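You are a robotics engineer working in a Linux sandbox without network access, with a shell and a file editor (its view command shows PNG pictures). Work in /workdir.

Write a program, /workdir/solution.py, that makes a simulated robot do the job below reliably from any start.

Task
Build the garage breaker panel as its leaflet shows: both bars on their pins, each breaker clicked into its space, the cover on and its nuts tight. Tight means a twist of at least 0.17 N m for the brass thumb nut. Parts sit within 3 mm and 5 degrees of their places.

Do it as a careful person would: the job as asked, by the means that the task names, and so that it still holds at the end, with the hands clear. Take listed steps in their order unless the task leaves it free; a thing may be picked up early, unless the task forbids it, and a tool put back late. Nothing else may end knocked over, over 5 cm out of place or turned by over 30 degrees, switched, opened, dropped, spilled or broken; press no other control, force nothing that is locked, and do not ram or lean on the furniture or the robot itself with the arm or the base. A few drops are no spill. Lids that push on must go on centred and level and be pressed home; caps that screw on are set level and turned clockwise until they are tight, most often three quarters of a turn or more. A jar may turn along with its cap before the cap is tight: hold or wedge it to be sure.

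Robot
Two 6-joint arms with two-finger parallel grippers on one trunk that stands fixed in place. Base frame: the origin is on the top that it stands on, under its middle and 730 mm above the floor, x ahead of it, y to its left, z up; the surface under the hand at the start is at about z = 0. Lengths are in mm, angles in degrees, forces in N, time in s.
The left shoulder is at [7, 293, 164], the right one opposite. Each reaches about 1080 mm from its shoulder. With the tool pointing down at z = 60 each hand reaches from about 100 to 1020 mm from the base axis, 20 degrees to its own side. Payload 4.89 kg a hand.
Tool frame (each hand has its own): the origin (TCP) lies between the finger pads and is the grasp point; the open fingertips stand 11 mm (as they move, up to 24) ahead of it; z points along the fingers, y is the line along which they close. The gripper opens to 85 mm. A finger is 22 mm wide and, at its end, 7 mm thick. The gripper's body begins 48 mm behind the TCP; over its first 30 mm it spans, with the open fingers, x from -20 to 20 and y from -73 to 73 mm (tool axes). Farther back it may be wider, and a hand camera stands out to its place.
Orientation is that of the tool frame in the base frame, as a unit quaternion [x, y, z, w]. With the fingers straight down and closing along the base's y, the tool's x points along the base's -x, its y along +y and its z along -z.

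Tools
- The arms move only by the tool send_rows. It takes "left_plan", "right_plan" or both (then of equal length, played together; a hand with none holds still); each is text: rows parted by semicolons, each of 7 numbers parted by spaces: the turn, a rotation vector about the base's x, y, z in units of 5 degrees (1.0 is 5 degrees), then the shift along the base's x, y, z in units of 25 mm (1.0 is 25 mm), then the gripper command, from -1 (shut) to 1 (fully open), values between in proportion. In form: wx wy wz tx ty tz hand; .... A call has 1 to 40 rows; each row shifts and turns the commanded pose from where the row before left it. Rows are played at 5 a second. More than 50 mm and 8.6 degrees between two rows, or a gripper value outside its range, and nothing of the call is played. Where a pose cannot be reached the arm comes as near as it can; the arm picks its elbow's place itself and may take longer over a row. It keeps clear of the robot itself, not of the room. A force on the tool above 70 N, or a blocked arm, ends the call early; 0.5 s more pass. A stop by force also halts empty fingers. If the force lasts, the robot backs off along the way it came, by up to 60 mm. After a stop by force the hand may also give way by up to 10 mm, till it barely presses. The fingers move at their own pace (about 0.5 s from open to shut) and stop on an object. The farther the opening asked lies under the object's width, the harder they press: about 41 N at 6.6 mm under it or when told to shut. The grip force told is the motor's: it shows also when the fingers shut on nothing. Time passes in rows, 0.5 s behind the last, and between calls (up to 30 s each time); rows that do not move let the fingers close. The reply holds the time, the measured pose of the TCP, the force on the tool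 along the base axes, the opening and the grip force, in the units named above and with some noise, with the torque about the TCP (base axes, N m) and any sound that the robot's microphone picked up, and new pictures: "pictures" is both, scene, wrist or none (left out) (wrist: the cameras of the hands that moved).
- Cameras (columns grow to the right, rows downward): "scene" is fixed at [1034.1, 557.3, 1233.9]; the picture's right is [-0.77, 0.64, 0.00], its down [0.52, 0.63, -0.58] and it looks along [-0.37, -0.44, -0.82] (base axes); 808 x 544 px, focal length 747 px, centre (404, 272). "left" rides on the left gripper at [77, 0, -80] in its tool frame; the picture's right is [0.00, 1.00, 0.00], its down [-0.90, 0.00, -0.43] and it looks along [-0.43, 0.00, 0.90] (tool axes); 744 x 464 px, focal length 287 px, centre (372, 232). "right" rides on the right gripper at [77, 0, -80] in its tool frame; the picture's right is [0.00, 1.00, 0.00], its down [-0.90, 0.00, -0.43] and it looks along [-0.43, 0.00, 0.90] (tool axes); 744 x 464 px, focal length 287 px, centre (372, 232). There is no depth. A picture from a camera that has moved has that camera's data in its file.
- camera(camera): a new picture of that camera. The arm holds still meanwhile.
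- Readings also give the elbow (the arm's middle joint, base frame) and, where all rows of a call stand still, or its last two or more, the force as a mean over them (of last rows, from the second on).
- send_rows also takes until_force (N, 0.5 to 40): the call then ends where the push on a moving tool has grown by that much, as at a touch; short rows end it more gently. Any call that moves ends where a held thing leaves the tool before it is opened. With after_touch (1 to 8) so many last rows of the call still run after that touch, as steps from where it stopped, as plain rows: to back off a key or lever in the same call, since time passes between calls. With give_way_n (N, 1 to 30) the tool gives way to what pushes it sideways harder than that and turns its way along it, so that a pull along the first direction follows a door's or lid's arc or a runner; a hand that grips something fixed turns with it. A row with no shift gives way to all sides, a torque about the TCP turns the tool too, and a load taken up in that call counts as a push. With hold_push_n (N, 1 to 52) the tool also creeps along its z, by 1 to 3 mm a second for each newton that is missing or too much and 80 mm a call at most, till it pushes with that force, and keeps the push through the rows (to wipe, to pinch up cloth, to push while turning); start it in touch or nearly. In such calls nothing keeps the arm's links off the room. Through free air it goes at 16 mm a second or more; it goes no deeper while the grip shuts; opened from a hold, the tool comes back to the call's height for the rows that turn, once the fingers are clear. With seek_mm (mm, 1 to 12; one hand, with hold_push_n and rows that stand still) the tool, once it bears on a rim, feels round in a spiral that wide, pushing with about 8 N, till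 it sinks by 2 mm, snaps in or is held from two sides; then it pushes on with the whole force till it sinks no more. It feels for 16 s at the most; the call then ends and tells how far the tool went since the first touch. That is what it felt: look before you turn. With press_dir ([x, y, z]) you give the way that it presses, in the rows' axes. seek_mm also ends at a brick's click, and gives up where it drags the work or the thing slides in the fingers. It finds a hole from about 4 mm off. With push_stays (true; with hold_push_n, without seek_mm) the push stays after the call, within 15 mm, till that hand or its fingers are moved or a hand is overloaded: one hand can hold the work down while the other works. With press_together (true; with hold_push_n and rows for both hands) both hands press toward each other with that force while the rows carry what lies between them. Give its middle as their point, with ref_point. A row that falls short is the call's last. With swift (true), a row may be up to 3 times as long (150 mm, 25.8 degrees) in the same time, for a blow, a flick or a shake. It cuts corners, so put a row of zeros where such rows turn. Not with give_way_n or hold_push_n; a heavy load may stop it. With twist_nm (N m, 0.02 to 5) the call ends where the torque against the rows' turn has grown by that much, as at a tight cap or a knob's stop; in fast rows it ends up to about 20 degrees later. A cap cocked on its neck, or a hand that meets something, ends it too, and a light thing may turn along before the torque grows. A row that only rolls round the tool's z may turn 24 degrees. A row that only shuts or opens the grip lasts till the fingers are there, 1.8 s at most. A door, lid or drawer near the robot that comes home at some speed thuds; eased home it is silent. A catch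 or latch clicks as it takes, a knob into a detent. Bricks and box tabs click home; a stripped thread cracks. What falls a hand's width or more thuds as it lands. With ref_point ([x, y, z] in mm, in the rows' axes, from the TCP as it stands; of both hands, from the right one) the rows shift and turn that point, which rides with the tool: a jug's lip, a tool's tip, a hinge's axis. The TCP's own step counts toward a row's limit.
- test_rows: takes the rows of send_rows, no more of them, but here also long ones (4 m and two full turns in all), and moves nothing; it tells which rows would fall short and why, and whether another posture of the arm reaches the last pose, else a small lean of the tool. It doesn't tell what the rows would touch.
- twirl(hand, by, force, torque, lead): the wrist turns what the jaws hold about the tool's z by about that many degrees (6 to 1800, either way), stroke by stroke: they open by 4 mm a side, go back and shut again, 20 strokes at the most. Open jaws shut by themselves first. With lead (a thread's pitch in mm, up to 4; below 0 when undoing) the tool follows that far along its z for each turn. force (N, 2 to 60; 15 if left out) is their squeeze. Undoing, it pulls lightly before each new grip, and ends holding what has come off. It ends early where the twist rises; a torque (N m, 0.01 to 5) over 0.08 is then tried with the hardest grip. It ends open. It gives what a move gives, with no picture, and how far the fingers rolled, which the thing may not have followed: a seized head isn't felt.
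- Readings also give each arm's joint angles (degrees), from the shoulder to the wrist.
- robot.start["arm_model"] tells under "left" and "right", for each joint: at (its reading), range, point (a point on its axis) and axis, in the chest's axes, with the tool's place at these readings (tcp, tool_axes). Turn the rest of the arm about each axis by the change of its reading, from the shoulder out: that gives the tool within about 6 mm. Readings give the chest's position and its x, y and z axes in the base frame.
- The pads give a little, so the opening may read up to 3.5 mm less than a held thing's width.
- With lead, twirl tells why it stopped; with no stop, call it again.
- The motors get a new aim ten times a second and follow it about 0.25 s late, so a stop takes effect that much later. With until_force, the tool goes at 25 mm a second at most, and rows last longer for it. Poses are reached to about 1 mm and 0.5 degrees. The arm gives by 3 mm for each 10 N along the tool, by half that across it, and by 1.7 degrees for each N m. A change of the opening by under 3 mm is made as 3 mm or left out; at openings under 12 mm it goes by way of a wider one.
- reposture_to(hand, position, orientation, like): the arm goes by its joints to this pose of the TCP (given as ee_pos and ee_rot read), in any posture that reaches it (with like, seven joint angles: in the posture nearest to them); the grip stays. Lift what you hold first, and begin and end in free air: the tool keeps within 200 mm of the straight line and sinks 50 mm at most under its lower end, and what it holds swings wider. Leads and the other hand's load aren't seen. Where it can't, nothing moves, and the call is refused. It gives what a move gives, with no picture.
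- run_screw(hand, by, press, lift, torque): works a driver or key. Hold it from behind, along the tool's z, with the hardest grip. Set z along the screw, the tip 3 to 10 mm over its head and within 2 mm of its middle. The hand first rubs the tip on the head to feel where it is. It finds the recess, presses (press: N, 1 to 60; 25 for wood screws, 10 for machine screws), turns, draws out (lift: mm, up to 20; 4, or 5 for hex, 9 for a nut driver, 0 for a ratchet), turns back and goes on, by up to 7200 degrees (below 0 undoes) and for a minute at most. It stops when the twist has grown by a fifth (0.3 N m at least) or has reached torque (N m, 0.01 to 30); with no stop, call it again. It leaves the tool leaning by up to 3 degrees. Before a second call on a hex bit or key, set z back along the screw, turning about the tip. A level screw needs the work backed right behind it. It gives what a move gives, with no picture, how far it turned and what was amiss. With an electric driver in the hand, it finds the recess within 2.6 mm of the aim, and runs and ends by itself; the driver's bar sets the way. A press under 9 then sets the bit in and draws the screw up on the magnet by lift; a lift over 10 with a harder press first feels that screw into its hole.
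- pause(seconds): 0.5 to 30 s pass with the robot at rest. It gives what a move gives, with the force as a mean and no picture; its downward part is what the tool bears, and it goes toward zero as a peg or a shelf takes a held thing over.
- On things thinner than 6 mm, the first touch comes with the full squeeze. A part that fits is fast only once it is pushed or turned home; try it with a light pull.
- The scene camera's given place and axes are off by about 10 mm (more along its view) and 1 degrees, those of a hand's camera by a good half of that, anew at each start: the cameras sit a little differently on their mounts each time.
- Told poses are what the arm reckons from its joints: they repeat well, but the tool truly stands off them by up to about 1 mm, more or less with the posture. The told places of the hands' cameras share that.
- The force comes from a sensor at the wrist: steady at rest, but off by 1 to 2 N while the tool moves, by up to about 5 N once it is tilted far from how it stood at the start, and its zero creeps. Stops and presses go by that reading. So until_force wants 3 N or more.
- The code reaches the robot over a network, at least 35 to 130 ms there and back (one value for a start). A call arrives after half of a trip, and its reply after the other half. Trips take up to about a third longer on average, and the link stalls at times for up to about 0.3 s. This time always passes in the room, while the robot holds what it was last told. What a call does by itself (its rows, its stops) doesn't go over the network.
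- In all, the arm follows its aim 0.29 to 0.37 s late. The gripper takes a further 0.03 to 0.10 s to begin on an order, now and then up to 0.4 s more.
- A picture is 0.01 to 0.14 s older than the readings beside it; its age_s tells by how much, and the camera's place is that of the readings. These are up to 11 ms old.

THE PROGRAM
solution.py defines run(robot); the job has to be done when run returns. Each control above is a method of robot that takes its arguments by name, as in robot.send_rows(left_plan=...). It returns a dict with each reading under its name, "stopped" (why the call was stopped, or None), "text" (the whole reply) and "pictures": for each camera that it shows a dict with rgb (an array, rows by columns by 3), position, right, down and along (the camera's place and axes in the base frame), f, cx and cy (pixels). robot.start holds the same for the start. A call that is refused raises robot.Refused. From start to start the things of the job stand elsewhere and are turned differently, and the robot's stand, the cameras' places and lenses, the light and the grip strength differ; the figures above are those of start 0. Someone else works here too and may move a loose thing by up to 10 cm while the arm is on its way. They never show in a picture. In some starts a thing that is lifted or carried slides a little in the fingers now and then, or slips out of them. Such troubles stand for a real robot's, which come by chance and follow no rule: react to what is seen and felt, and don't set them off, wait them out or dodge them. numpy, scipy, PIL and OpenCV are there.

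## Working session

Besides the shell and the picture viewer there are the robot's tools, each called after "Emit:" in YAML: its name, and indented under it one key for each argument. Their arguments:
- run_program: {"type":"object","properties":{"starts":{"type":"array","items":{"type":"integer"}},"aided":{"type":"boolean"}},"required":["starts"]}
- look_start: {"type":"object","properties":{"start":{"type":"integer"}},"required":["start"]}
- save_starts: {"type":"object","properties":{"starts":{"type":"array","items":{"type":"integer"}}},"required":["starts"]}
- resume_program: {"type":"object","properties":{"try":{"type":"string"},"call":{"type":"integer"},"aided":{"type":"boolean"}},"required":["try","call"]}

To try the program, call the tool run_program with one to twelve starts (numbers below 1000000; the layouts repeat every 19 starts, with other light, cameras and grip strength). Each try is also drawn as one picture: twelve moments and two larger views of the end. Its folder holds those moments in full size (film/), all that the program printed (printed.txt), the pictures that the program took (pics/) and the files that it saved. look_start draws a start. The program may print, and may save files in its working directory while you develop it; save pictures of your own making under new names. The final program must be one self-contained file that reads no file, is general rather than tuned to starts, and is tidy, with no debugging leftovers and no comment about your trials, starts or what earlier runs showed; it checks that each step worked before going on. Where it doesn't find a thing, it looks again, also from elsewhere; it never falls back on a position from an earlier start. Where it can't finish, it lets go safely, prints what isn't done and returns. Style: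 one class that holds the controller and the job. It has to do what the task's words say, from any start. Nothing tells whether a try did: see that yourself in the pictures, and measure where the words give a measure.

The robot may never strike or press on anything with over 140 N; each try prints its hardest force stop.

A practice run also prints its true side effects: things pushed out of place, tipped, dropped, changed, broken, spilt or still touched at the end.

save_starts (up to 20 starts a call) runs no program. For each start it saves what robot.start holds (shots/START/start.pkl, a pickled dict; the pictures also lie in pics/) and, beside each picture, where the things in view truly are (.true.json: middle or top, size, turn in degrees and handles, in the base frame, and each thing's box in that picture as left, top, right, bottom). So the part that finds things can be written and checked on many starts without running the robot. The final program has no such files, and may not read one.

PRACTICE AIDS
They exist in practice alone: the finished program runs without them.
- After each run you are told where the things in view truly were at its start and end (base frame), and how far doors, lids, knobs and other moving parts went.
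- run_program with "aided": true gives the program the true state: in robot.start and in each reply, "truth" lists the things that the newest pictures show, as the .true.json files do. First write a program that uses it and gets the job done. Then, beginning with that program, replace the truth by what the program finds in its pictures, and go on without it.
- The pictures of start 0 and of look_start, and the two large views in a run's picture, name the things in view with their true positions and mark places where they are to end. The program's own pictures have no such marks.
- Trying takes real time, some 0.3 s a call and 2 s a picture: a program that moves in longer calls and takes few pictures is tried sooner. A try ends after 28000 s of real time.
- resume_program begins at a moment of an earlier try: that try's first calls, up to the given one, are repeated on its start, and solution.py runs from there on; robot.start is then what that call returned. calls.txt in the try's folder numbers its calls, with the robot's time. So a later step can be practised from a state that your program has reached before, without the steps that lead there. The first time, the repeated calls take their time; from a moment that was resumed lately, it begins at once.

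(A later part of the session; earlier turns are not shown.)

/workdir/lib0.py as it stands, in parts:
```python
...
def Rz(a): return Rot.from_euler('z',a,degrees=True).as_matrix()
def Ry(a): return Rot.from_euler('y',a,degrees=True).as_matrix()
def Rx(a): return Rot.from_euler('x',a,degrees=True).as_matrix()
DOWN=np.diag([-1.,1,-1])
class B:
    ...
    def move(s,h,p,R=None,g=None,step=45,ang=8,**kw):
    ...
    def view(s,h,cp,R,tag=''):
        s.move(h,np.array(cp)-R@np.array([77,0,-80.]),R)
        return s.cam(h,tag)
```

Emit:
run_program:
  starts: [0]
  aided: true

```text
start 0: the program ran to its end; ended at 43 s after 35 calls; force stops 0; side effects: none; picture: runs/004_start0/film.png
truly, at the start (base frame, mm): garage breaker panel middle [475.0, 10.0, 47.0], turned 90.0 degrees; neutral bar middle [400.0, -295.0, 26.0], turned 90.0 degrees; ground bar middle [450.0, -295.0, 26.0], turned 90.0 degrees; panel cover middle [535.0, 315.0, 34.0], turned 180.0 degrees; white double breaker middle [520.0, -359.0, 31.0], turned -113.0 degrees; blue breaker middle [638.0, -428.0, 18.0], turned -95.0 degrees; red breaker middle [701.0, -7.0, 21.0], turned -1.0 degrees; blue breaker middle [708.0, -247.0, 21.0], turned 1.0 degrees; yellow breaker middle [391.0, -410.0, 21.0], turned -90.0 degrees; green double breaker middle [535.0, -255.0, 31.0], turned 83.0 degrees; red breaker middle [692.0, -119.0, 21.0], turned 25.0 degrees; blue breaker middle [708.0, 66.0, 21.0], turned 0.0 degrees; red breaker middle [618.0, -194.0, 21.0], turned -24.0 degrees; blue breaker middle [704.0, -192.0, 45.0], turned -91.0 degrees; brass thumb nut middle [644.0, 124.0, 19.0], turned -121.0 degrees; brass thumb nut middle [588.0, 14.0, 19.0], turned -90.0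 degrees
truly, at the end (base frame, mm): garage breaker panel middle [475.0, 10.0, 47.0], turned 90.0 degrees; neutral bar middle [400.0, -295.0, 26.0], turned 90.0 degrees; ground bar middle [450.0, -295.0, 26.0], turned 90.0 degrees; panel cover middle [535.0, 315.0, 34.0], turned 180.0 degrees; blue breaker middle [638.0, -428.0, 18.0], turned -95.0 degrees; red breaker middle [701.0, -7.0, 21.0], turned -1.0 degrees; blue breaker middle [708.0, -247.0, 21.0], turned 1.0 degrees; yellow breaker middle [391.0, -410.0, 21.0], turned -90.0 degrees; green double breaker middle [535.0, -255.0, 31.0], turned 83.0 degrees; red breaker middle [692.0, -119.0, 21.0], turned 25.0 degrees; blue breaker middle [708.0, 66.0, 21.0], turned 0.0 degrees; red breaker middle [618.0, -194.0, 21.0], turned -24.0 degrees; blue breaker middle [704.0, -192.0, 45.0], turned -91.0 degrees; brass thumb nut middle [644.0, 124.0, 19.0], turned -121.0 degrees; brass thumb nut middle [588.0, 14.0, 19.0], turned -90.0 degrees; brass thumb nut middle [687.0, 143.0, 19.0], turned 92.0 degrees
move left [550  60 330] err [-0.3 -0.3  0. ] 0.2 None [23.6, 13.8, 0.0, 76.9, 90.6, 90.0, -66.2] 3.2
move left [500  60 330] err [-0.1  0.2  0.3] 0.39 None [25.7, 8.1, 0.0, 83.8, 92.0, 90.1, -153.6] 6.3
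[ 0.86932129 -0.13934097  0.47419888]
move left [193.   19.3 232.4] err [-0.1  0.5 -0.5] 0.42 None [41.4, 3.8, 0.0, 102.4, 73.4, 71.2, -153.1] 8.7
move left [209.8 123.8 232.4] err [ 0.2 -0.4  0.7] 0.38 None [29.2, -6.5, 0.0, 111.7, 69.9, 77.7, -163.6] 10.2
move left [226.5 228.3 232.4] err [ 0.1 -1.3  0.2] 0.63 None [14.3, -14.7, 0.0, 117.8, 66.3, 87.3, -175.4] 11.8
move left [279.7 218.8 132. ] err [-36.4   4.4  67. ] 0.61 None [14.3, -10.7, 0.0, 119.9, 72.3, 87.3, -175.4] 13.0
move left [263.  114.3 132. ] err [ 0.6  0.4 -0. ] 0.37 None [27.2, 5.8, 0.0, 115.5, 85.6, 79.3, -165.0] 14.5
move left [246.2   9.8 132. ] err [-0.8 -0.3  0.2] 0.1 None [38.5, 14.2, 0.0, 105.8, 86.6, 72.7, -155.7] 16.1
move left [224.5 -80.9 145.2] err [ 0.3 -0.5 -0.3] 0.37 None [46.7, 21.1, 0.0, 94.8, 85.4, 68.3, -148.2] 17.8
move left [480  60 330] err [0.2 1.1 0.4] 0.26 None [26.4, 6.0, 0.0, 86.0, 91.9, 89.8, -152.6] 20.3
move left [550 200 330] err [-0.3  0.2  0. ] 0.36 None [9.7, 3.9, 0.0, 88.4, 92.1, 90.0, -80.6] 23.5
move right [ 497. -320.   90.] err [ 0.   0.6 -0.3] 0.11 None [-4.4, 4.2, 0.0, 126.6, 130.8, 90.1, -4.4] 25.9
move right [ 427. -300.   90.] err [ 0.1 -1.2 -0.3] 0.23 None [-2.4, -4.8, 0.0, 135.6, 131.0, 90.0, -2.4] 27.1
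move right [ 697. -200.  110.] err [0.3 1.4 0.2] 0.23 None [7.7, 30.1, 0.0, 87.0, 116.8, 89.9, 7.7] 29.4
move right [ 640. -223.   90.] err [0.  0.1 0.2] 0.27 None [6.1, 24.1, 0.0, 100.0, 123.9, 89.9, -83.8] 32.7
move right [ 700.  -196.4  110. ] err [-0.1 -0.3  0.2] 0.49 None [-1.0, 28.6, 0.0, 93.2, 121.6, 65.4, -91.0] 34.4
move right [ 703.  -198.7   90. ] err [ 0.8 -0.1 -0.1] 0.47 None [7.5, 32.2, 0.0, 86.9, 118.7, 89.8, -171.4] 37.6
move right [ 583.  -288.7   90. ] err [37.2 29.8  0. ] 0.77 None [2.9, 20.7, 0.0, 105.1, 125.6, 90.5, -175.5] 39.3
move right [703.   31.3  90. ] err [ 0.3 -0.1 -1. ] 0.39 None [25.3, 45.8, 0.0, 63.5, 109.2, 90.3, -153.5] 42.4
```

```bash
cd /workdir; python3 -c "
import pickle,cv2,numpy as np
P=pickle.load(open('runs/004_start0/pics.pkl','rb'))
a=[cv2.rotate(p['rgb'][:,:,::-1],cv2.ROTATE_180) for p in P[:7]]
b=[cv2.resize(x[110:400,180:560],None,fx=2,fy=2,interpolation=cv2.INTER_CUBIC) for x in a]
cv2.imwrite('v/a.png',np.vstack([np.hstack(b[0:2]),np.hstack([b[2],b[3]])]))
a=[p['rgb'][:,:,::-1] for p in P[7:15]]
cv2.imwrite('v/b.png',np.vstack([np.hstack(a[0:2]),np.hstack(a[2:4]),np.hstack(a[4:6]),np.hstack(a[6:8])]))
"
```

```text
(no output)
```

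View /workdir/v/a.png

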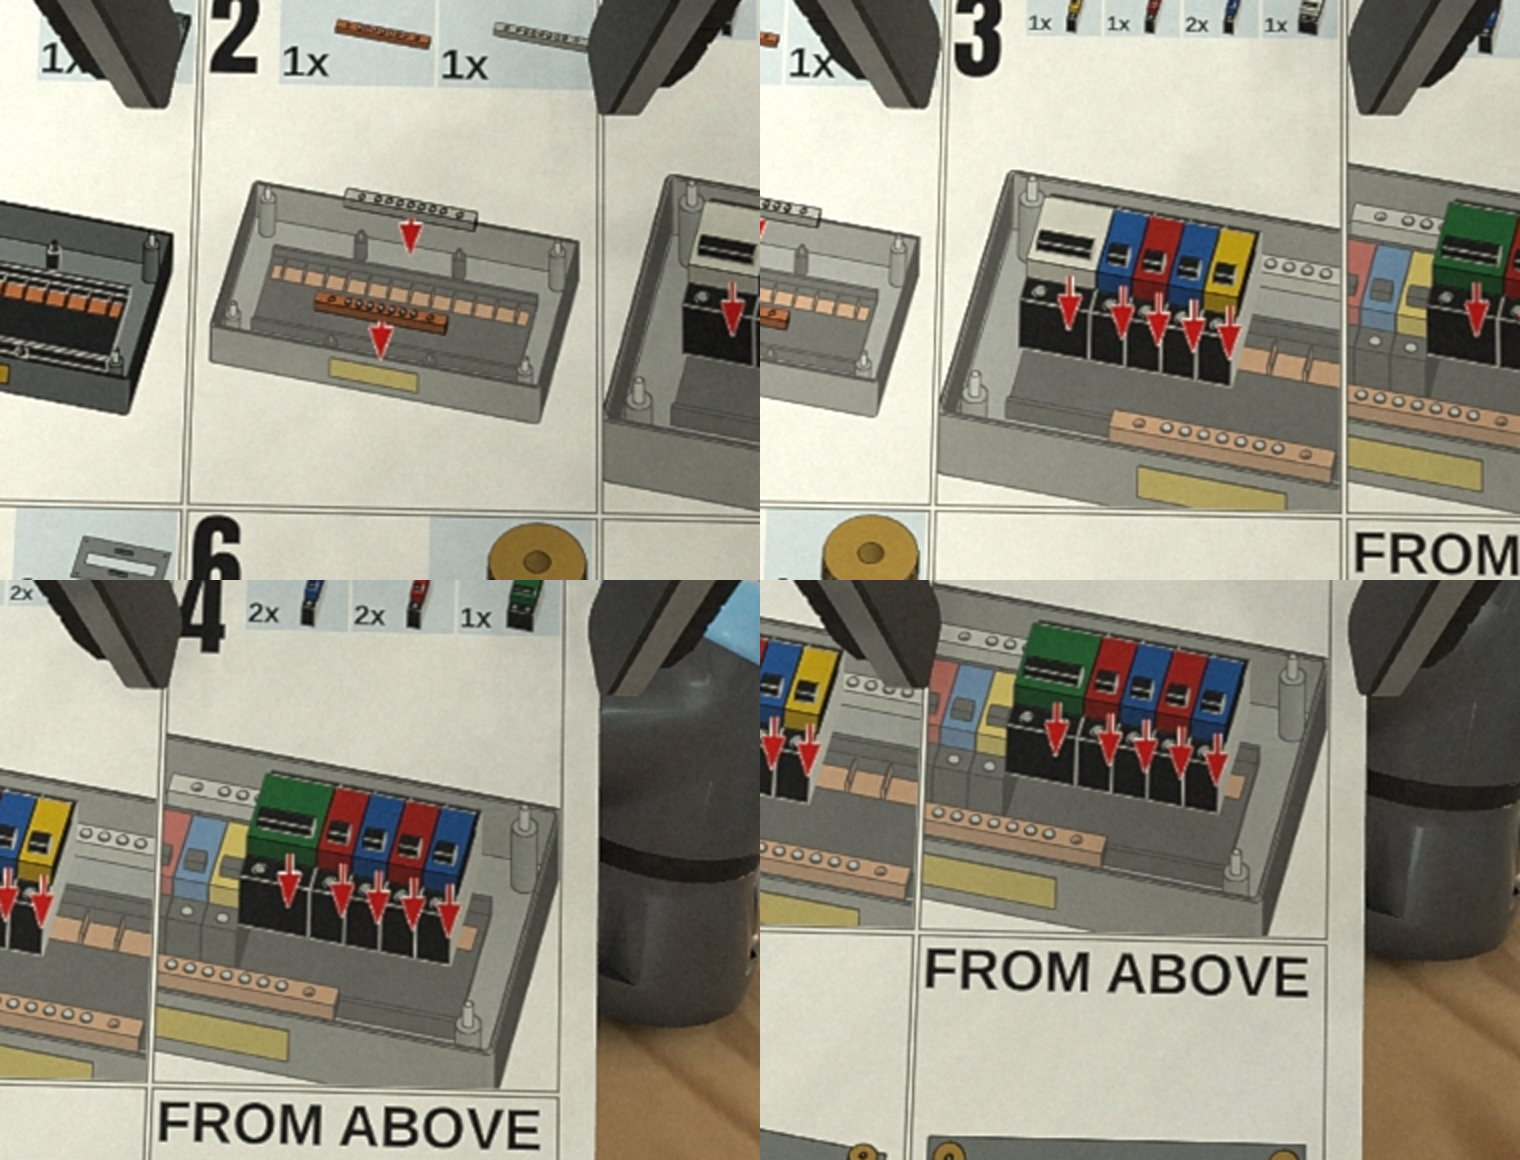

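View /workdir/v/b.png

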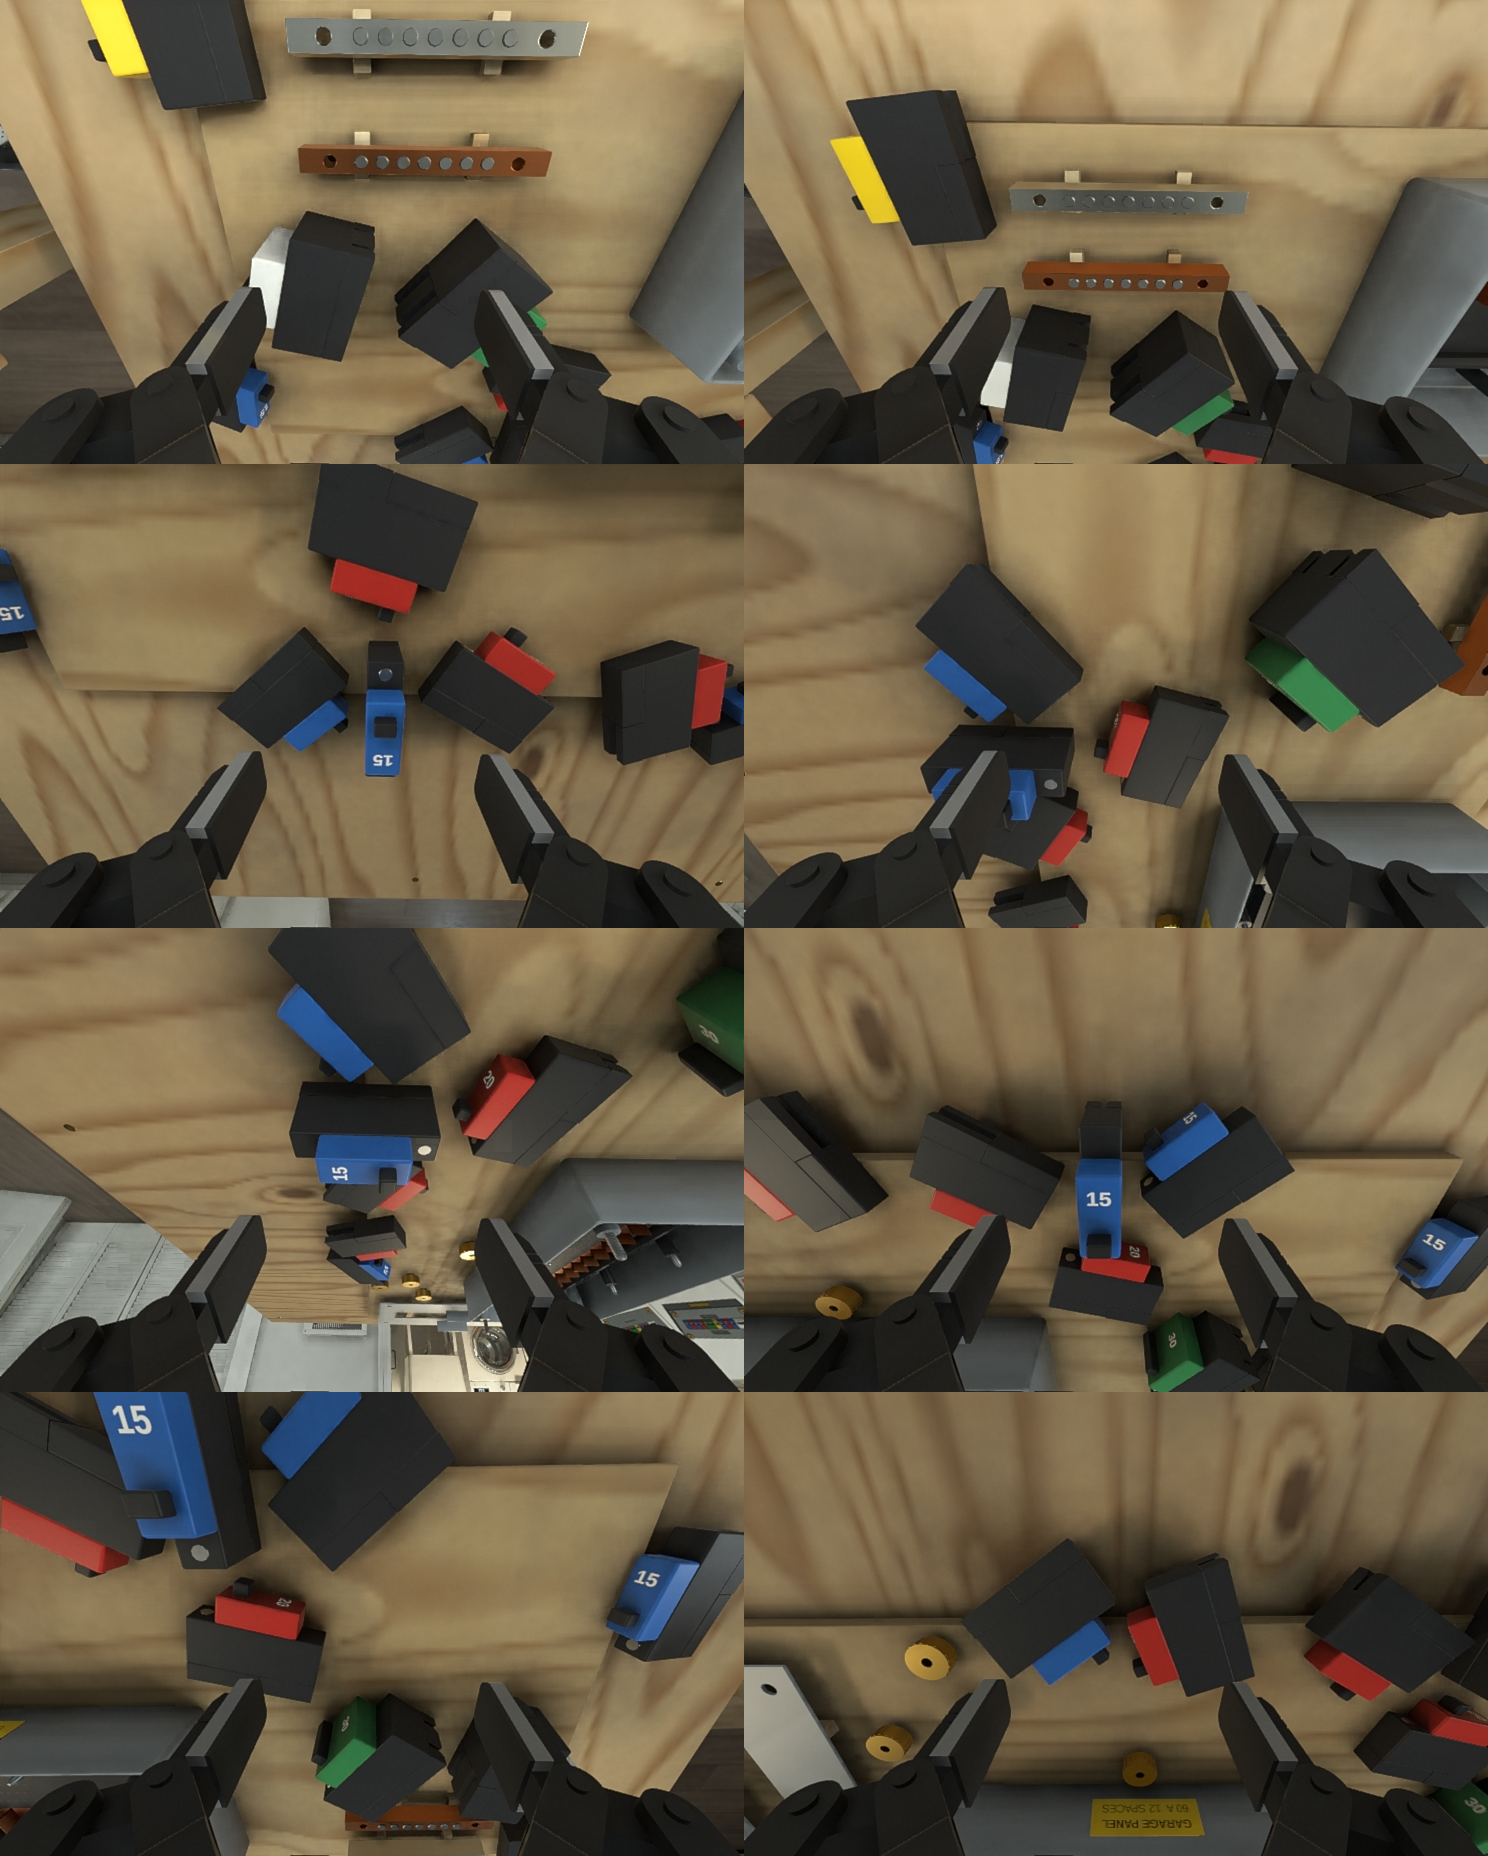

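```bash
cd /workdir
cat > /tmp/main.py <<'E'
def run(robot):
    b=B(robot)
    C=np.array([475,10,40.])
    def look(h,C,yaw,tilt,dist,roll=0,px=(0,0)):
        R=Rz(yaw)@Ry(tilt)@Rx(roll)@DOWN
        al=R@np.array([-.43,0,.9]); dn=R@np.array([-.9,0,-.43])
        d=al+dn*px[1]+R[:,1]*px[0]; d/=np.linalg.norm(d)
        b.view(h,C-d*dist,R)
    b.move('right',[550,-450,350])
    for yaw,tilt,dist,roll in ((0,0,260,0),(0,20,240,0),(0,0,200,20),(0,0,200,-20),(-45,0,230,0),(-90,0,260,0),(-90,20,240,0),(-135,0,230,0),(-179,0,220,0),(-179,20,220,0),(-90,0,300,0),(0,0,300,0),(45,10,240,0),(90,0,260,0),(90,20,230,0)):
        look('left',C,yaw,tilt,dist,roll,(0,-.25))
    b.move('left',[550,300,300],Rz(0)@DOWN)
    C2=np.array([535,315,30.])
    for yaw,tilt,dist,roll in ((0,0,260,0),(0,20,240,0),(-90,20,240,0),(-90,-20,200,0)):
        look('left',C2,yaw,tilt,dist,roll,(0,-.25))
    b.move('left',[550,400,350],Rz(0)@DOWN)
    for yaw,tilt,dist,roll in ((0,0,260,0),(0,20,240,0),(0,0,200,20),(45,0,230,0),(90,0,260,0),(90,20,240,0),(135,0,230,0),(179,0,220,0),(90,0,300,0),(0,0,300,0),(-45,10,240,0),(-90,0,260,0)):
        look('right',C,yaw,tilt,dist,roll,(0,-.25))
    pickle.dump(b.pics,open('pics.pkl','wb'))
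E
cat lib0.py /tmp/main.py > solution.py
```

```text
(no output)
```

Emit:
run_program:
  starts: [0]

```text
start 0: the program ran to its end; ended at 75 s after 65 calls; force stops 0; side effects: none; picture: runs/005_start0/film.png
truly, at the start (base frame, mm): garage breaker panel middle [475.0, 10.0, 47.0], turned 90.0 degrees; neutral bar middle [400.0, -295.0, 26.0], turned 90.0 degrees; ground bar middle [450.0, -295.0, 26.0], turned 90.0 degrees; panel cover middle [535.0, 315.0, 34.0], turned 180.0 degrees; white double breaker middle [520.0, -359.0, 31.0], turned -113.0 degrees; blue breaker middle [638.0, -428.0, 18.0], turned -95.0 degrees; red breaker middle [701.0, -7.0, 21.0], turned -1.0 degrees; blue breaker middle [708.0, -247.0, 21.0], turned 1.0 degrees; yellow breaker middle [391.0, -410.0, 21.0], turned -90.0 degrees; green double breaker middle [535.0, -255.0, 31.0], turned 83.0 degrees; red breaker middle [692.0, -119.0, 21.0], turned 25.0 degrees; blue breaker middle [708.0, 66.0, 21.0], turned 0.0 degrees; red breaker middle [618.0, -194.0, 21.0], turned -24.0 degrees; blue breaker middle [704.0, -192.0, 45.0], turned -91.0 degrees; brass thumb nut middle [644.0, 124.0, 19.0], turned -121.0 degrees; brass thumb nut middle [588.0, 14.0, 19.0], turned -90.0 degrees
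truly, at the end (base frame, mm): garage breaker panel middle [475.0, 10.0, 47.0], turned 90.0 degrees; neutral bar middle [400.0, -295.0, 26.0], turned 90.0 degrees; ground bar middle [450.0, -295.0, 26.0], turned 90.0 degrees; panel cover middle [535.0, 315.0, 34.0], turned 180.0 degrees; white double breaker middle [520.0, -359.0, 31.0], turned -113.0 degrees; blue breaker middle [638.0, -428.0, 18.0], turned -95.0 degrees; red breaker middle [701.0, -7.0, 21.0], turned -1.0 degrees; blue breaker middle [708.0, -247.0, 21.0], turned 1.0 degrees; yellow breaker middle [391.0, -410.0, 21.0], turned -90.0 degrees; green double breaker middle [535.0, -255.0, 31.0], turned 83.0 degrees; red breaker middle [692.0, -119.0, 21.0], turned 25.0 degrees; blue breaker middle [708.0, 66.0, 21.0], turned 0.0 degrees; red breaker middle [618.0, -194.0, 21.0], turned -24.0 degrees; blue breaker middle [704.0, -192.0, 45.0], turned -91.0 degrees; brass thumb nut middle [644.0, 124.0, 19.0], turned -121.0 degrees; brass thumb nut middle [588.0, 14.0, 19.0], turned -90.0 degrees
ft [475.   -7.2 254. ] err [ 1.1 -0.2  0.6] 0.23 None [32.8, 13.2, 0.0, 88.7, 102.0, 90.1, -57.1] 22.6
move left [492.2  10.  254. ] err [-1.   1.2 -1.1] 0.16 None [30.4, 13.1, 0.0, 89.1, 102.1, 89.9, 30.5] 25.9
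move left [514.4  49.4 187.8] err [ 0.  -0.2 -0.2] 0.2 None [22.0, 15.1, 0.0, 96.1, 107.5, 80.6, 66.7] 28.0
move left [475.   35.2 214.8] err [-0.3  0.3  0.2] 0.23 None [29.2, 10.5, 0.0, 98.0, 108.6, 90.0, 119.1] 30.0
move left [475.  89. 166.] err [-0.2 -0.4 -0.6] 0.32 None [14.9, 4.2, 0.0, 117.1, 126.4, 70.8, 105.4] 31.5
move left [550 300 300] err [1.  0.1 0.2] 0.26 None [-1.6, -0.2, 0.0, 97.0, 96.8, 90.1, -1.4] 34.8
move left [560.2 315.  204.8] err [ 0.   0.2 -0.2] 0.26 None [-3.3, 3.8, 0.0, 107.4, 111.1, 90.0, -3.1] 36.1
move left [615.5 315.  165.9] err [-0.4 -0.6 -0.6] 0.27 None [-2.6, 23.2, 0.0, 85.8, 89.1, 90.8, -2.8] 37.6
move left [535.  234.5 165.9] err [ 0.  -0.4 -0.1] 0.38 None [15.1, 10.8, 0.0, 106.2, 111.7, 108.9, -74.2] 41.0
move left [535.  319.8 151.7] err [-0.6  0.1  0.5] 0.15 None [-14.3, 2.5, 0.0, 118.2, 115.6, 70.7, -105.0] 42.8
move left [550 400 350] err [0.4 0.3 0.1] 0.26 None [-13.7, -2.7, 0.0, 92.2, 89.4, 89.8, -13.6] 46.1
move right [500.2  10.  214.8] err [-0.3 -1.3 -0.1] 0.0 None [31.7, 17.0, 0.0, 89.9, 106.9, 90.0, 31.7] 50.0
move right [555.5  10.  175.9] err [-0.2  1.2  0.1] 0.04 None [26.0, 33.0, 0.0, 69.7, 84.5, 81.3, 24.6] 52.3
move right [512.1 -29.7 149. ] err [-0.4 -0.  -0.5] 0.35 None [20.1, 13.9, 0.0, 109.0, 129.9, 71.3, 21.0] 54.0
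move right [497.   32.  185.4] err [0.8 0.2 0.5] 0.4 None [33.6, 20.2, 0.0, 90.0, 110.2, 89.8, -11.1] 56.3
move right [475.   35.2 214.8] err [-0.7 -0.2  0. ] 0.4 None [35.1, 17.0, 0.0, 89.9, 107.2, 90.0, -54.8] 58.3
move right [475.   90.5 175.9] err [ 0.5  0.  -0.1] 0.16 None [44.4, 33.3, 0.0, 70.1, 89.2, 104.4, -43.9] 59.8
move right [453.   32.  185.4] err [ 0.1  0.1 -0.2] 0.18 None [36.0, 16.4, 0.0, 95.2, 111.4, 90.0, -98.8] 62.1
move right [441.9  10.6 175.6] err [-0.4 -0.3  0.1] 0.33 None [35.0, 13.8, 0.0, 100.2, 113.9, 90.0, -144.4] 64.1
move right [475.   27.2 254. ] err [ 0.5 -0.4 -0.3] 0.28 None [34.4, 15.3, 0.0, 86.1, 101.2, 90.0, -55.5] 67.4
move right [492.2  10.  254. ] err [-0.2  0.6 -0.4] 0.43 None [32.1, 15.1, 0.0, 86.4, 101.5, 89.8, 31.8] 70.7
move right [514.4 -29.4 187.8] err [-0.7 -0.6  0.6] 0.34 None [24.0, 16.7, 0.0, 93.9, 106.9, 81.0, 68.8] 72.8
move right [475.  -15.2 214.8] err [-0.1  0.1 -0.7] 0.2 None [30.9, 12.5, 0.0, 95.8, 108.2, 89.9, 121.0] 75.0
```

```bash
cd /workdir; cat > ba0.py <<'E'
import pickle,cv2,numpy as np,sys,time
from scipy.optimize import least_squares
from scipy.spatial.transform import Rotation as Rot
from scipy.sparse import lil_matrix
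def camR(p): 
    M=np.array([p['right'],p['down'],p['along']]).T
    u,s,v=np.linalg.svd(M); return u@v
def feats(p):
    g=cv2.cvtColor(p['rgb'],cv2.COLOR_RGB2GRAY)
    m=np.full(g.shape,255,np.uint8)
    cv2.fillPoly(m,[np.array([[0,464],[0,370],[130,350],[225,275],[285,275],[285,350],[240,464]]),np.array([[744,464],[744,370],[614,350],[519,275],[459,275],[459,350],[504,464]])],0)
    k,d=cv2.SIFT_create(contrastThreshold=0.015,enable_precise_upscale=True).detectAndCompute(g,m)
    return np.array([x.pt for x in k]),d
def tracks(P):
    F=[feats(p) for p in P]
    par={}
    def find(a):
        while par.setdefault(a,a)!=a: a=par[a]
        return a
    bf=cv2.BFMatcher()
    for i in range(len(P)):
        for j in range(i):
            ms=[m[0] for m in bf.knnMatch(F[i][1],F[j][1],k=2) if m[0].distance<.75*m[1].distance]
            for m in ms:
                rs=[]
                for a,k in ((i,m.queryIdx),(j,m.trainIdx)):
                    u,v=F[a][0][k]; d=camR(P[a])@np.array([(u-372)/287,(v-232)/287,1]); rs.append((P[a]['position'],d/np.linalg.norm(d)))
                n=np.cross(rs[0][1],rs[1][1])
                if np.linalg.norm(n)<.02 or abs(n@(rs[0][0]-rs[1][0]))/np.linalg.norm(n)<20:
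                    par[find((i,m.queryIdx))]=find((j,m.trainIdx))
    T={}
    for a in list(par): T.setdefault(find(a),[]).append(a)
    obs=[];n=0
    for t in T.values():
        if len(t)>=3 and len({a for a,_ in t})==len(t):
            obs+=[(n,a,*F[a][0][k]) for a,k in t]; n+=1
    return np.array(obs)
def solve(P,obs,free=False,intr=True):
    pi=obs[:,0].astype(int); ci=obs[:,1].astype(int); uv=obs[:,2:]
    R0=np.array([camR(p) for p in P]); t0=np.array([p['position'] for p in P])
    def cams(x):
        R=R0@Rot.from_rotvec(x[3:6]/300).as_matrix(); t=t0+R0@x[:3]
        if free:
            e=x[11:].reshape(-1,6); t=t+e[:,:3]; R=Rot.from_rotvec(e[:,3:]/300).as_matrix()@R
        return R,t
    def res(x,w,ret=False):
        R,t=cams(x); f,cx,cy,k1,k2=x[6:11] if intr else np.zeros(5)
        q=(uv-[371.5+cx,231.5+cy])/(287+f); r2=(q**2).sum(1,keepdims=True); q=q*(1+k1/300*r2+k2/300*r2*r2)
        d=np.einsum('nij,nj->ni',R[ci],np.c_[q,np.ones(len(q))]); d/=np.linalg.norm(d,axis=1,keepdims=True)
        M=(np.eye(3)-d[:,:,None]*d[:,None,:])*w[:,None,None]
        A=np.zeros((pi.max()+1,3,3)); b=np.zeros((pi.max()+1,3))
        np.add.at(A,pi,M); np.add.at(b,pi,np.einsum('nij,nj->ni',M,t[ci]))
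        X=np.linalg.solve(A+1e-9*np.eye(3),b[...,None])[...,0]
        c=np.einsum('nji,nj->ni',R[ci],X[pi]-t[ci]); e=(c[:,:2]/c[:,2:]-q)*287
        if ret: return e,X
        return np.r_[(e*np.sqrt(w)[:,None]).ravel(),x[:11]*.01,x[11:]*.5]
    x=np.zeros(11+(6*len(P) if free else 0)); w=np.ones(len(obs))
    for s in (8,4,2,1,.7,.5,.5,.5):
        e,X=res(x,w,True); w=1/(1+(e**2).sum(1)/s**2)**2+1e-6
        x=least_squares(res,x,args=(w,),max_nfev=3).x
    e,X=res(x,w,True); n=np.linalg.norm(e,axis=1)
    print('obs',len(obs),'med',np.median(n).round(3),'x',x[:11].round(2))
    if free: print(x[11:].reshape(-1,6).round(2))
    return x,X,cams(x)
if __name__=='__main__':
    A=pickle.load(open(sys.argv[1],'rb')); out={}
    for h in ('left','right'):
        P=[p for p in A if p['hand']==h]
        p=P[0]; print(p['pose'][1].T@(p['position']-p['pose'][0]), (p['pose'][1].T@camR(p)).round(4))
        obs=tracks(P)
        solve(P,obs,intr=False)
        x,X,c=solve(P,obs)
        print(np.histogram(X[:,2],np.arange(-4,20,1.))[0])
        x,X,c=solve(P,obs,True)
        print(np.histogram(X[:,2],np.arange(-4,20,1.))[0])
        out[h]=(x,c)
    pickle.dump(out,open('cal0.pkl','wb'))
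E
time python3 ba0.py runs/005_start0/pics.pkl
```

```text
[ 76.43924696  -0.2        -80.45303925] [[ 8.000e-04 -9.031e-01 -4.295e-01]
 [ 1.000e+00  7.000e-04  3.000e-04]
 [ 1.000e-04 -4.295e-01  9.031e-01]]
obs 3385 med 2.595 x [-1.1  -0.16  1.31  2.86  1.49  0.12  0.    0.    0.    0.    0.  ]
obs 3385 med 2.037 x [ 0.62  0.8  -3.42 -0.28 -0.8  -1.18 -2.23  1.17  2.67 -0.47  0.5 ]
[ 2  5  7  4  3  4  2  5  5  6  5  6 11 13  7 10 18 13 18 11 13  3 14]
obs 3385 med 0.916 x [ 0.02 -0.44  1.33  4.05 -0.43 -0.16 -3.7   1.19  0.01 -0.99 -0.02]
[[-1.05  0.65 -0.63  0.76 -0.97  0.8 ]
 [-0.31  0.47  0.88  1.67  1.03  0.74]
 [-0.8  -0.06  6.71  3.07  1.94  0.33]
 [-1.69 -3.47 -1.13  4.3  -1.53  1.85]
 [ 1.66 -1.67 -0.03  2.36  1.55  1.03]
 [ 0.36  0.25 -0.93  0.6   0.94  1.59]
 [ 0.41  1.87  0.26  0.34 -0.03  0.65]
 [ 1.37 -2.64  0.25  2.95  1.77 -0.03]
 [-1.13 -1.45  0.82  2.94 -0.16  1.38]
 [ 1.04 -0.48  0.96  1.68  0.48  0.88]
 [ 0.48 -0.62 -1.45  0.54  0.51  1.36]
 [ 0.4   0.38 -1.07  1.02 -0.41  0.66]
 [-0.46 -0.16  0.21  1.44  0.39  0.84]
 [-1.41 -2.01 -1.92  3.62 -0.56  0.63]
 [ 1.15  0.23  1.64  0.94  1.22  2.23]
 [ 2.59 -2.28  0.33 -1.56  0.64  0.61]
 [ 1.93  3.98 -0.27 -8.5   1.48 -1.29]
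 [ 0.5  -0.25 -0.57 -3.5  -1.15 -1.47]
 [ 1.2  -1.3   1.06 -1.27  0.06  0.45]]
[ 2  4  1  3  2  7  9 14 12 13 10  8  4  3 10 11  7  9 11 18 16 13 17]
[ 77.5   0.5 -79.1] [[-0.000e+00 -9.030e-01 -4.297e-01]
 [ 1.000e+00  1.000e-04 -4.000e-04]
 [ 4.000e-04 -4.297e-01  9.030e-01]]
obs 2108 med 0.766 x [-1.34 -1.76  0.97 -1.83  0.08 -2.45  0.    0.    0.    0.    0.  ]
obs 2108 med 0.554 x [-1.64 -0.64  0.73  0.3   0.28 -4.92  5.05 -1.34 -0.48 -0.41 -0.27]
[ 6 11 12 14  8 12  5  1  3  0  4  2  5  6  8  6  5  5 11 11  9  8  9]
obs 2108 med 0.409 x [ 0.78 -0.23  0.57 -0.35 -1.11 -0.86  1.04  0.78 -0.11  1.26 -0.54]
[[ 0.47  1.07  0.27 -0.93  0.34  0.02]
 [-0.47 -1.08 -1.86  1.46 -1.22  0.09]
 [ 0.03  0.3   0.16 -0.86 -0.67  0.25]
 [ 0.21  0.88  1.15 -1.27  0.64  0.11]
 [-0.08 -0.55 -0.14  0.18 -0.24  0.06]
 [-0.72 -0.32 -0.32  0.85 -0.15 -0.29]
 [ 0.16  0.52 -0.35 -0.22 -0.05  0.8 ]
 [ 1.06 -0.56  0.02  0.81  0.37  0.55]
 [ 0.04 -0.77  0.06  0.67  0.29  0.16]
 [-0.13  0.42  0.81 -0.18  0.33  0.21]
 [-0.07  0.24 -0.3  -0.49 -0.25 -0.07]
 [-1.42 -0.67 -0.01  0.9  -0.61  0.44]]
[11 18 14 12  6  1  3  3  3  4  6  6  7  2  7 11  7  8  8 12 13  9  9]
real	0m12.627s
user	0m20.552s
sys	0m0.397s
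```

```bash
cd /workdir; cat > ba1.py <<'E'
from ba0 import *
def tracks2(P):
    F=[feats(p) for p in P]
    par={}
    def find(a):
        while par.setdefault(a,a)!=a: a=par[a]
        return a
    bf=cv2.BFMatcher(); K=np.array([[287,0,371.5],[0,287,231.5],[0,0,1]])
    for i in range(len(P)):
        for j in range(i):
            ms=[]
            for m in bf.knnMatch(F[i][1],F[j][1],k=2):
                if m[0].distance>.75*m[1].distance: continue
                m=m[0]; rs=[]
                for a,k in ((i,m.queryIdx),(j,m.trainIdx)):
                    u,v=F[a][0][k]; d=camR(P[a])@np.array([(u-372)/287,(v-232)/287,1]); rs.append((P[a]['position'],d/np.linalg.norm(d)))
                A=sum(np.eye(3)-np.outer(d,d) for o,d in rs); X=np.linalg.solve(A+1e-9*np.eye(3),sum((np.eye(3)-np.outer(d,d))@o for o,d in rs))
                if -20<X[2]<120 and np.linalg.norm(np.cross(X-rs[0][0],rs[0][1]))<8: ms.append(m)
            if len(ms)<15: continue
            a=F[i][0][[m.queryIdx for m in ms]]; b=F[j][0][[m.trainIdx for m in ms]]
            E,inl=cv2.findEssentialMat(a,b,K,cv2.RANSAC,.999,1.0)
            for m,ok in zip(ms,inl.ravel()):
                if ok: par[find((i,m.queryIdx))]=find((j,m.trainIdx))
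    T={}
    for a in list(par): T.setdefault(find(a),[]).append(a)
    obs=[];n=0
    for t in T.values():
        if len(t)>=3 and len({a for a,_ in t})==len(t):
            obs+=[(n,a,*F[a][0][k]) for a,k in t]; n+=1
    return np.array(obs)
def ba(P,obs,sig_cam=1.,intr=1.):
    pi=obs[:,0].astype(int); ci=obs[:,1].astype(int); uv=obs[:,2:]; nP=pi.max()+1
    R0=np.array([camR(p) for p in P]); t0=np.array([p['position'] for p in P]); n=len(P)
    def cams(x):
        R=R0@Rot.from_rotvec(x[3:6]/300).as_matrix(); t=t0+R0@x[:3]
        e=x[12:].reshape(-1,6); return Rot.from_rotvec(e[:,3:]/300).as_matrix()@R,t+e[:,:3]
    def proj(x,X):
        R,t=cams(x); f,cx,cy,k1,k2,fa=x[6:12]
        c=np.einsum('nji,nj->ni',R[ci],X[pi]-t[ci]); q=c[:,:2]/c[:,2:]; r2=(q**2).sum(1,keepdims=True)
        return q*(1+k1/300*r2+k2/300*r2*r2)*[287+f,287+f+fa]+[371.5+cx,231.5+cy]-uv
    d=np.einsum('nij,nj->ni',R0[ci],np.c_[(uv-[372,232])/287,np.ones(len(uv))]); d/=np.linalg.norm(d,axis=1,keepdims=True)
    M=np.eye(3)-d[:,:,None]*d[:,None,:]; A=np.zeros((nP,3,3)); b=np.zeros((nP,3)); np.add.at(A,pi,M); np.add.at(b,pi,np.einsum('nij,nj->ni',M,t0[ci]))
    X=np.linalg.solve(A,b[...,None])[...,0]
    x=np.zeros(12+6*n); pr=np.r_[np.full(6,.01),np.full(6,.02/intr),np.full(6*n,.4/sig_cam)]**2
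    for s in (20,10,5,3,2,1.5,1,1,.7,.7,.7,.7):
        e=proj(x,X); w=1/(1+(e**2).sum(1)/s**2)
        Jx=np.stack([(proj(x+1e-4*v,X)-e)/1e-4 for v in np.eye(len(x))],2)
        JX=np.stack([(proj(x,X+1e-4*v)-e)/1e-4 for v in np.eye(3)],2)
        V=np.zeros((nP,3,3)); np.add.at(V,pi,np.einsum('n,nai,naj->nij',w,JX,JX)); V+=1e-5*np.eye(3)
        W=np.zeros((nP,3,len(x))); np.add.at(W,pi,np.einsum('n,nai,naj->nij',w,JX,Jx))
        gX=np.zeros((nP,3)); np.add.at(gX,pi,np.einsum('n,nai,na->ni',w,JX,e))
        J2=(Jx*np.sqrt(w)[:,None,None]).reshape(-1,len(x)); U=J2.T@J2+np.diag(pr); g=np.einsum('n,nai,na->i',w,Jx,e)+pr*x
        Vi=np.linalg.inv(V); Y=Vi@W
        S=U-W.reshape(-1,len(x)).T@Y.reshape(-1,len(x)); dx=-np.linalg.solve(S,g-np.einsum('pij,pi->j',Y,gX))
        x=x+dx; X=X-np.einsum('pij,pj->pi',Vi,gX+W@dx)
    e=proj(x,X); nn=np.linalg.norm(e,axis=1)
    print('obs',len(obs),'med',np.median(nn).round(3),'mount',x[:6].round(2),'intr',x[6:12].round(2))
    return x,X,cams(x),e
if __name__=='__main__':
    np.set_printoptions(linewidth=200,suppress=True)
    A=pickle.load(open(sys.argv[1],'rb')); out={}
    for h in ('left','right'):
        P=[p for p in A if p['hand']==h]
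        obs=tracks2(P)
        for sc,it in((.001,.0001),(.001,1),(1,.0001),(1,1)):
            x,X,c,e=ba(P,obs,sc,it)
        print(np.c_[x[12:].reshape(-1,6).round(2),np.bincount(obs[:,1].astype(int)),[p['age_s'] for p in P]])
        print(np.histogram(X[:,2],np.arange(-4,20,1.))[0])
        out[h]=(x,c)
    pickle.dump(out,open('cal0.pkl','wb'))
E
time python3 ba1.py runs/005_start0/pics.pkl
```

```text
obs 2765 med 0.377 mount [-0.72 -3.1  -1.89  1.49  0.54 -4.19] intr [-0.  0.  0.  0.  0. -0.]
obs 2765 med 0.373 mount [-0.61 -2.94 -1.32  1.56  0.54 -4.17] intr [-0.41  0.13  0.11 -0.44  0.14 -0.19]
obs 2765 med 0.343 mount [-0.81 -3.05 -1.74  1.61  0.64 -4.4 ] intr [-0.  0. -0.  0. -0. -0.]
obs 2765 med 0.344 mount [-0.7  -3.31 -0.54  2.08  0.64 -4.42] intr [-0.81  0.13 -0.54  0.35 -0.09 -0.06]
[[  0.37   -0.11    0.38   -0.02    0.38   -0.15  185.      0.035]
 [ -0.17    0.27    0.16   -0.33   -0.42   -0.06  152.      0.038]
 [ -0.16    0.31    0.24   -0.71    0.43   -0.3    70.      0.04 ]
 [  0.09    0.38    0.35    0.21    0.16   -0.12   92.      0.042]
 [  0.32   -0.26    0.2     0.01    0.21   -0.07  154.      0.044]
 [  0.11   -0.01   -0.36   -0.05   -0.1     0.17  282.      0.046]
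 [  0.2     0.27    0.04   -0.36   -0.15    0.01  232.      0.039]
 [ -0.25    0.11   -0.01   -0.14   -0.16    0.05  156.      0.051]
 [ -0.02    0.06    0.06   -0.3    -0.09    0.12  158.      0.02 ]
 [ -0.39   -0.29    0.09    0.27   -0.3    -0.06  147.      0.032]
 [ -0.1    -0.02   -0.43    0.01   -0.23    0.11  274.      0.024]
 [ -0.01   -0.24   -0.3     0.23   -0.15   -0.04  193.      0.035]
 [  0.     -0.21   -0.09    0.07   -0.1    -0.2   172.      0.048]
 [  0.03   -0.21   -0.17    0.02   -0.02   -0.2   179.      0.04 ]
 [  0.18   -0.3    -0.13    0.7     0.01    0.08  209.      0.042]
 [  0.1     0.36    0.27   -0.35    0.26    0.26   37.      0.026]
 [  0.07   -0.4    -0.      0.65    0.07    0.5    33.      0.039]
 [ -0.47   -0.03   -0.1    -0.04   -0.14    0.05   32.      0.04 ]
 [  0.1     0.32   -0.19    0.08    0.16   -0.25    8.      0.033]]
[ 5 10 18 16 15  9  5  7  4  3  6  6  7  4 11 10 15 20 12 14 17 13  8]
obs 1905 med 0.337 mount [ 0.19  0.17  1.19 -0.3  -0.19 -4.25] intr [-0. -0. -0. -0.  0.  0.]
obs 1905 med 0.332 mount [-0.06  0.01  0.57  0.14 -0.17 -4.33] intr [-0.64 -0.27 -0.92  0.09  0.02  0.25]
obs 1905 med 0.293 mount [ 0.09  0.25  1.05 -0.21 -0.12 -4.22] intr [ 0. -0. -0.  0.  0. -0.]
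obs 1905 med 0.294 mount [ 0.06  0.19  0.86  0.03 -0.12 -4.22] intr [ 0.17 -0.02 -0.33 -0.02  0.11 -0.06]
[[  0.23   -0.28    0.24    0.18   -0.     -0.06  160.      0.041]
 [  0.16    0.2    -0.14   -0.1     0.12    0.02  128.      0.043]
 [ -0.41    0.1     0.28   -0.01   -0.26   -0.06   87.      0.035]
 [ -0.14    0.09    0.25   -0.29   -0.1     0.06  135.      0.047]
 [ -0.09    0.01   -0.09   -0.16   -0.24   -0.11  230.      0.039]
 [ -0.16   -0.01   -0.14    0.05   -0.23   -0.12  209.      0.042]
 [  0.51    0.24   -0.17   -0.24    0.33    0.26  143.      0.034]
 [  0.28   -0.13   -0.33    0.13    0.26    0.12  123.      0.046]
 [ -0.24    0.3    -0.18   -0.01   -0.05   -0.05  246.      0.047]
 [  0.02   -0.26    0.38    0.22    0.17   -0.    174.      0.026]
 [ -0.2    -0.02    0.01   -0.06   -0.26   -0.06  140.      0.038]
 [  0.05   -0.24   -0.1     0.29   -0.02   -0.01  130.      0.033]]
[ 7  6 11 25 22  7  6  3  0  2  3  1 10  1  9  9  9 15  7  7 14 14  7]
real	0m10.872s
user	0m17.636s
sys	0m0.318s
```

```bash
cd /workdir; cat > g0.py <<'E'
import pickle,cv2,numpy as np
from ba0 import camR
from scipy.spatial.transform import Rotation as Rot
np.set_printoptions(linewidth=200,suppress=True,precision=2)
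cal=pickle.load(open('cal0.pkl','rb'))
MOUNT={'left':np.array([-.8,-3.05,-1.8,1.55,.6,-4.3]),'right':np.array([.1,.2,1.1,-.25,-.15,-4.23])}
def load(run):
    out=[]
    for p in pickle.load(open(f'runs/{run}/pics.pkl','rb')):
        if p['hand']=='scene': continue
        R0=camR(p); x=MOUNT[p['hand']]
        out.append(dict(p,R=R0@Rot.from_rotvec(x[3:]/300).as_matrix(),t=p['position']+R0@x[:3]))
    return out
def proj(v,X):
    c=(np.asarray(X,float)-v['t'])@v['R']; return c[...,:2]/c[...,2:]*287+[371.5,231.5]
def ray(v,u):
    d=v['R']@np.array([(u[0]-371.5)/287,(u[1]-231.5)/287,1]); return v['t'],d/np.linalg.norm(d)
def tri(*a):
    rs=[ray(v,u) for v,u in a]
    A=sum(np.eye(3)-np.outer(d,d) for o,d in rs); return np.linalg.solve(A,sum((np.eye(3)-np.outer(d,d))@o for o,d in rs))
def rect(v,o,ex,ey,xr,yr,s=4,grid=10,gam=.7):
    xs=np.arange(xr[0],xr[1],1/s); ys=np.arange(yr[1],yr[0],-1/s)
    X=np.array(o,float)+xs[None,:,None]*np.array(ex)+ys[:,None,None]*np.array(ey)
    u=proj(v,X).astype(np.float32); im=cv2.remap(v['rgb'],u[...,0],u[...,1],cv2.INTER_CUBIC)[:,:,::-1]
    im=(255*(im/255.)**gam).astype(np.uint8).copy()
    for x in range(int(np.ceil(xr[0]/grid))*grid,int(xr[1]),grid):
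        c=int((x-xr[0])*s); cv2.line(im,(c,0),(c,6),(0,255,255)); cv2.putText(im,str(x),(c-8,16),0,.3,(0,255,255))
        for y in range(int(np.ceil(yr[0]/grid))*grid,int(yr[1]),grid):
            r=min(int((yr[1]-y)*s),im.shape[0]-1); im[r,c]=(0,255,255)
    for y in range(int(np.ceil(yr[0]/grid))*grid,int(yr[1]),grid):
        r=int((yr[1]-y)*s); cv2.line(im,(0,r),(6,r),(0,255,255)); cv2.putText(im,str(y),(8,r+3),0,.3,(0,255,255))
    return im
E
python3 - <<'E'
from g0 import *
V=load('005_start0')
a=[(255*(V[i]['rgb'][:,:,::-1]/255.)**.7).astype(np.uint8) for i in (1,2,6,9,16,18)]
cv2.imwrite('v/a.png',np.vstack([np.hstack(a[0:2]),np.hstack(a[2:4]),np.hstack(a[4:6])]))
E
```

```text
(no output)
```

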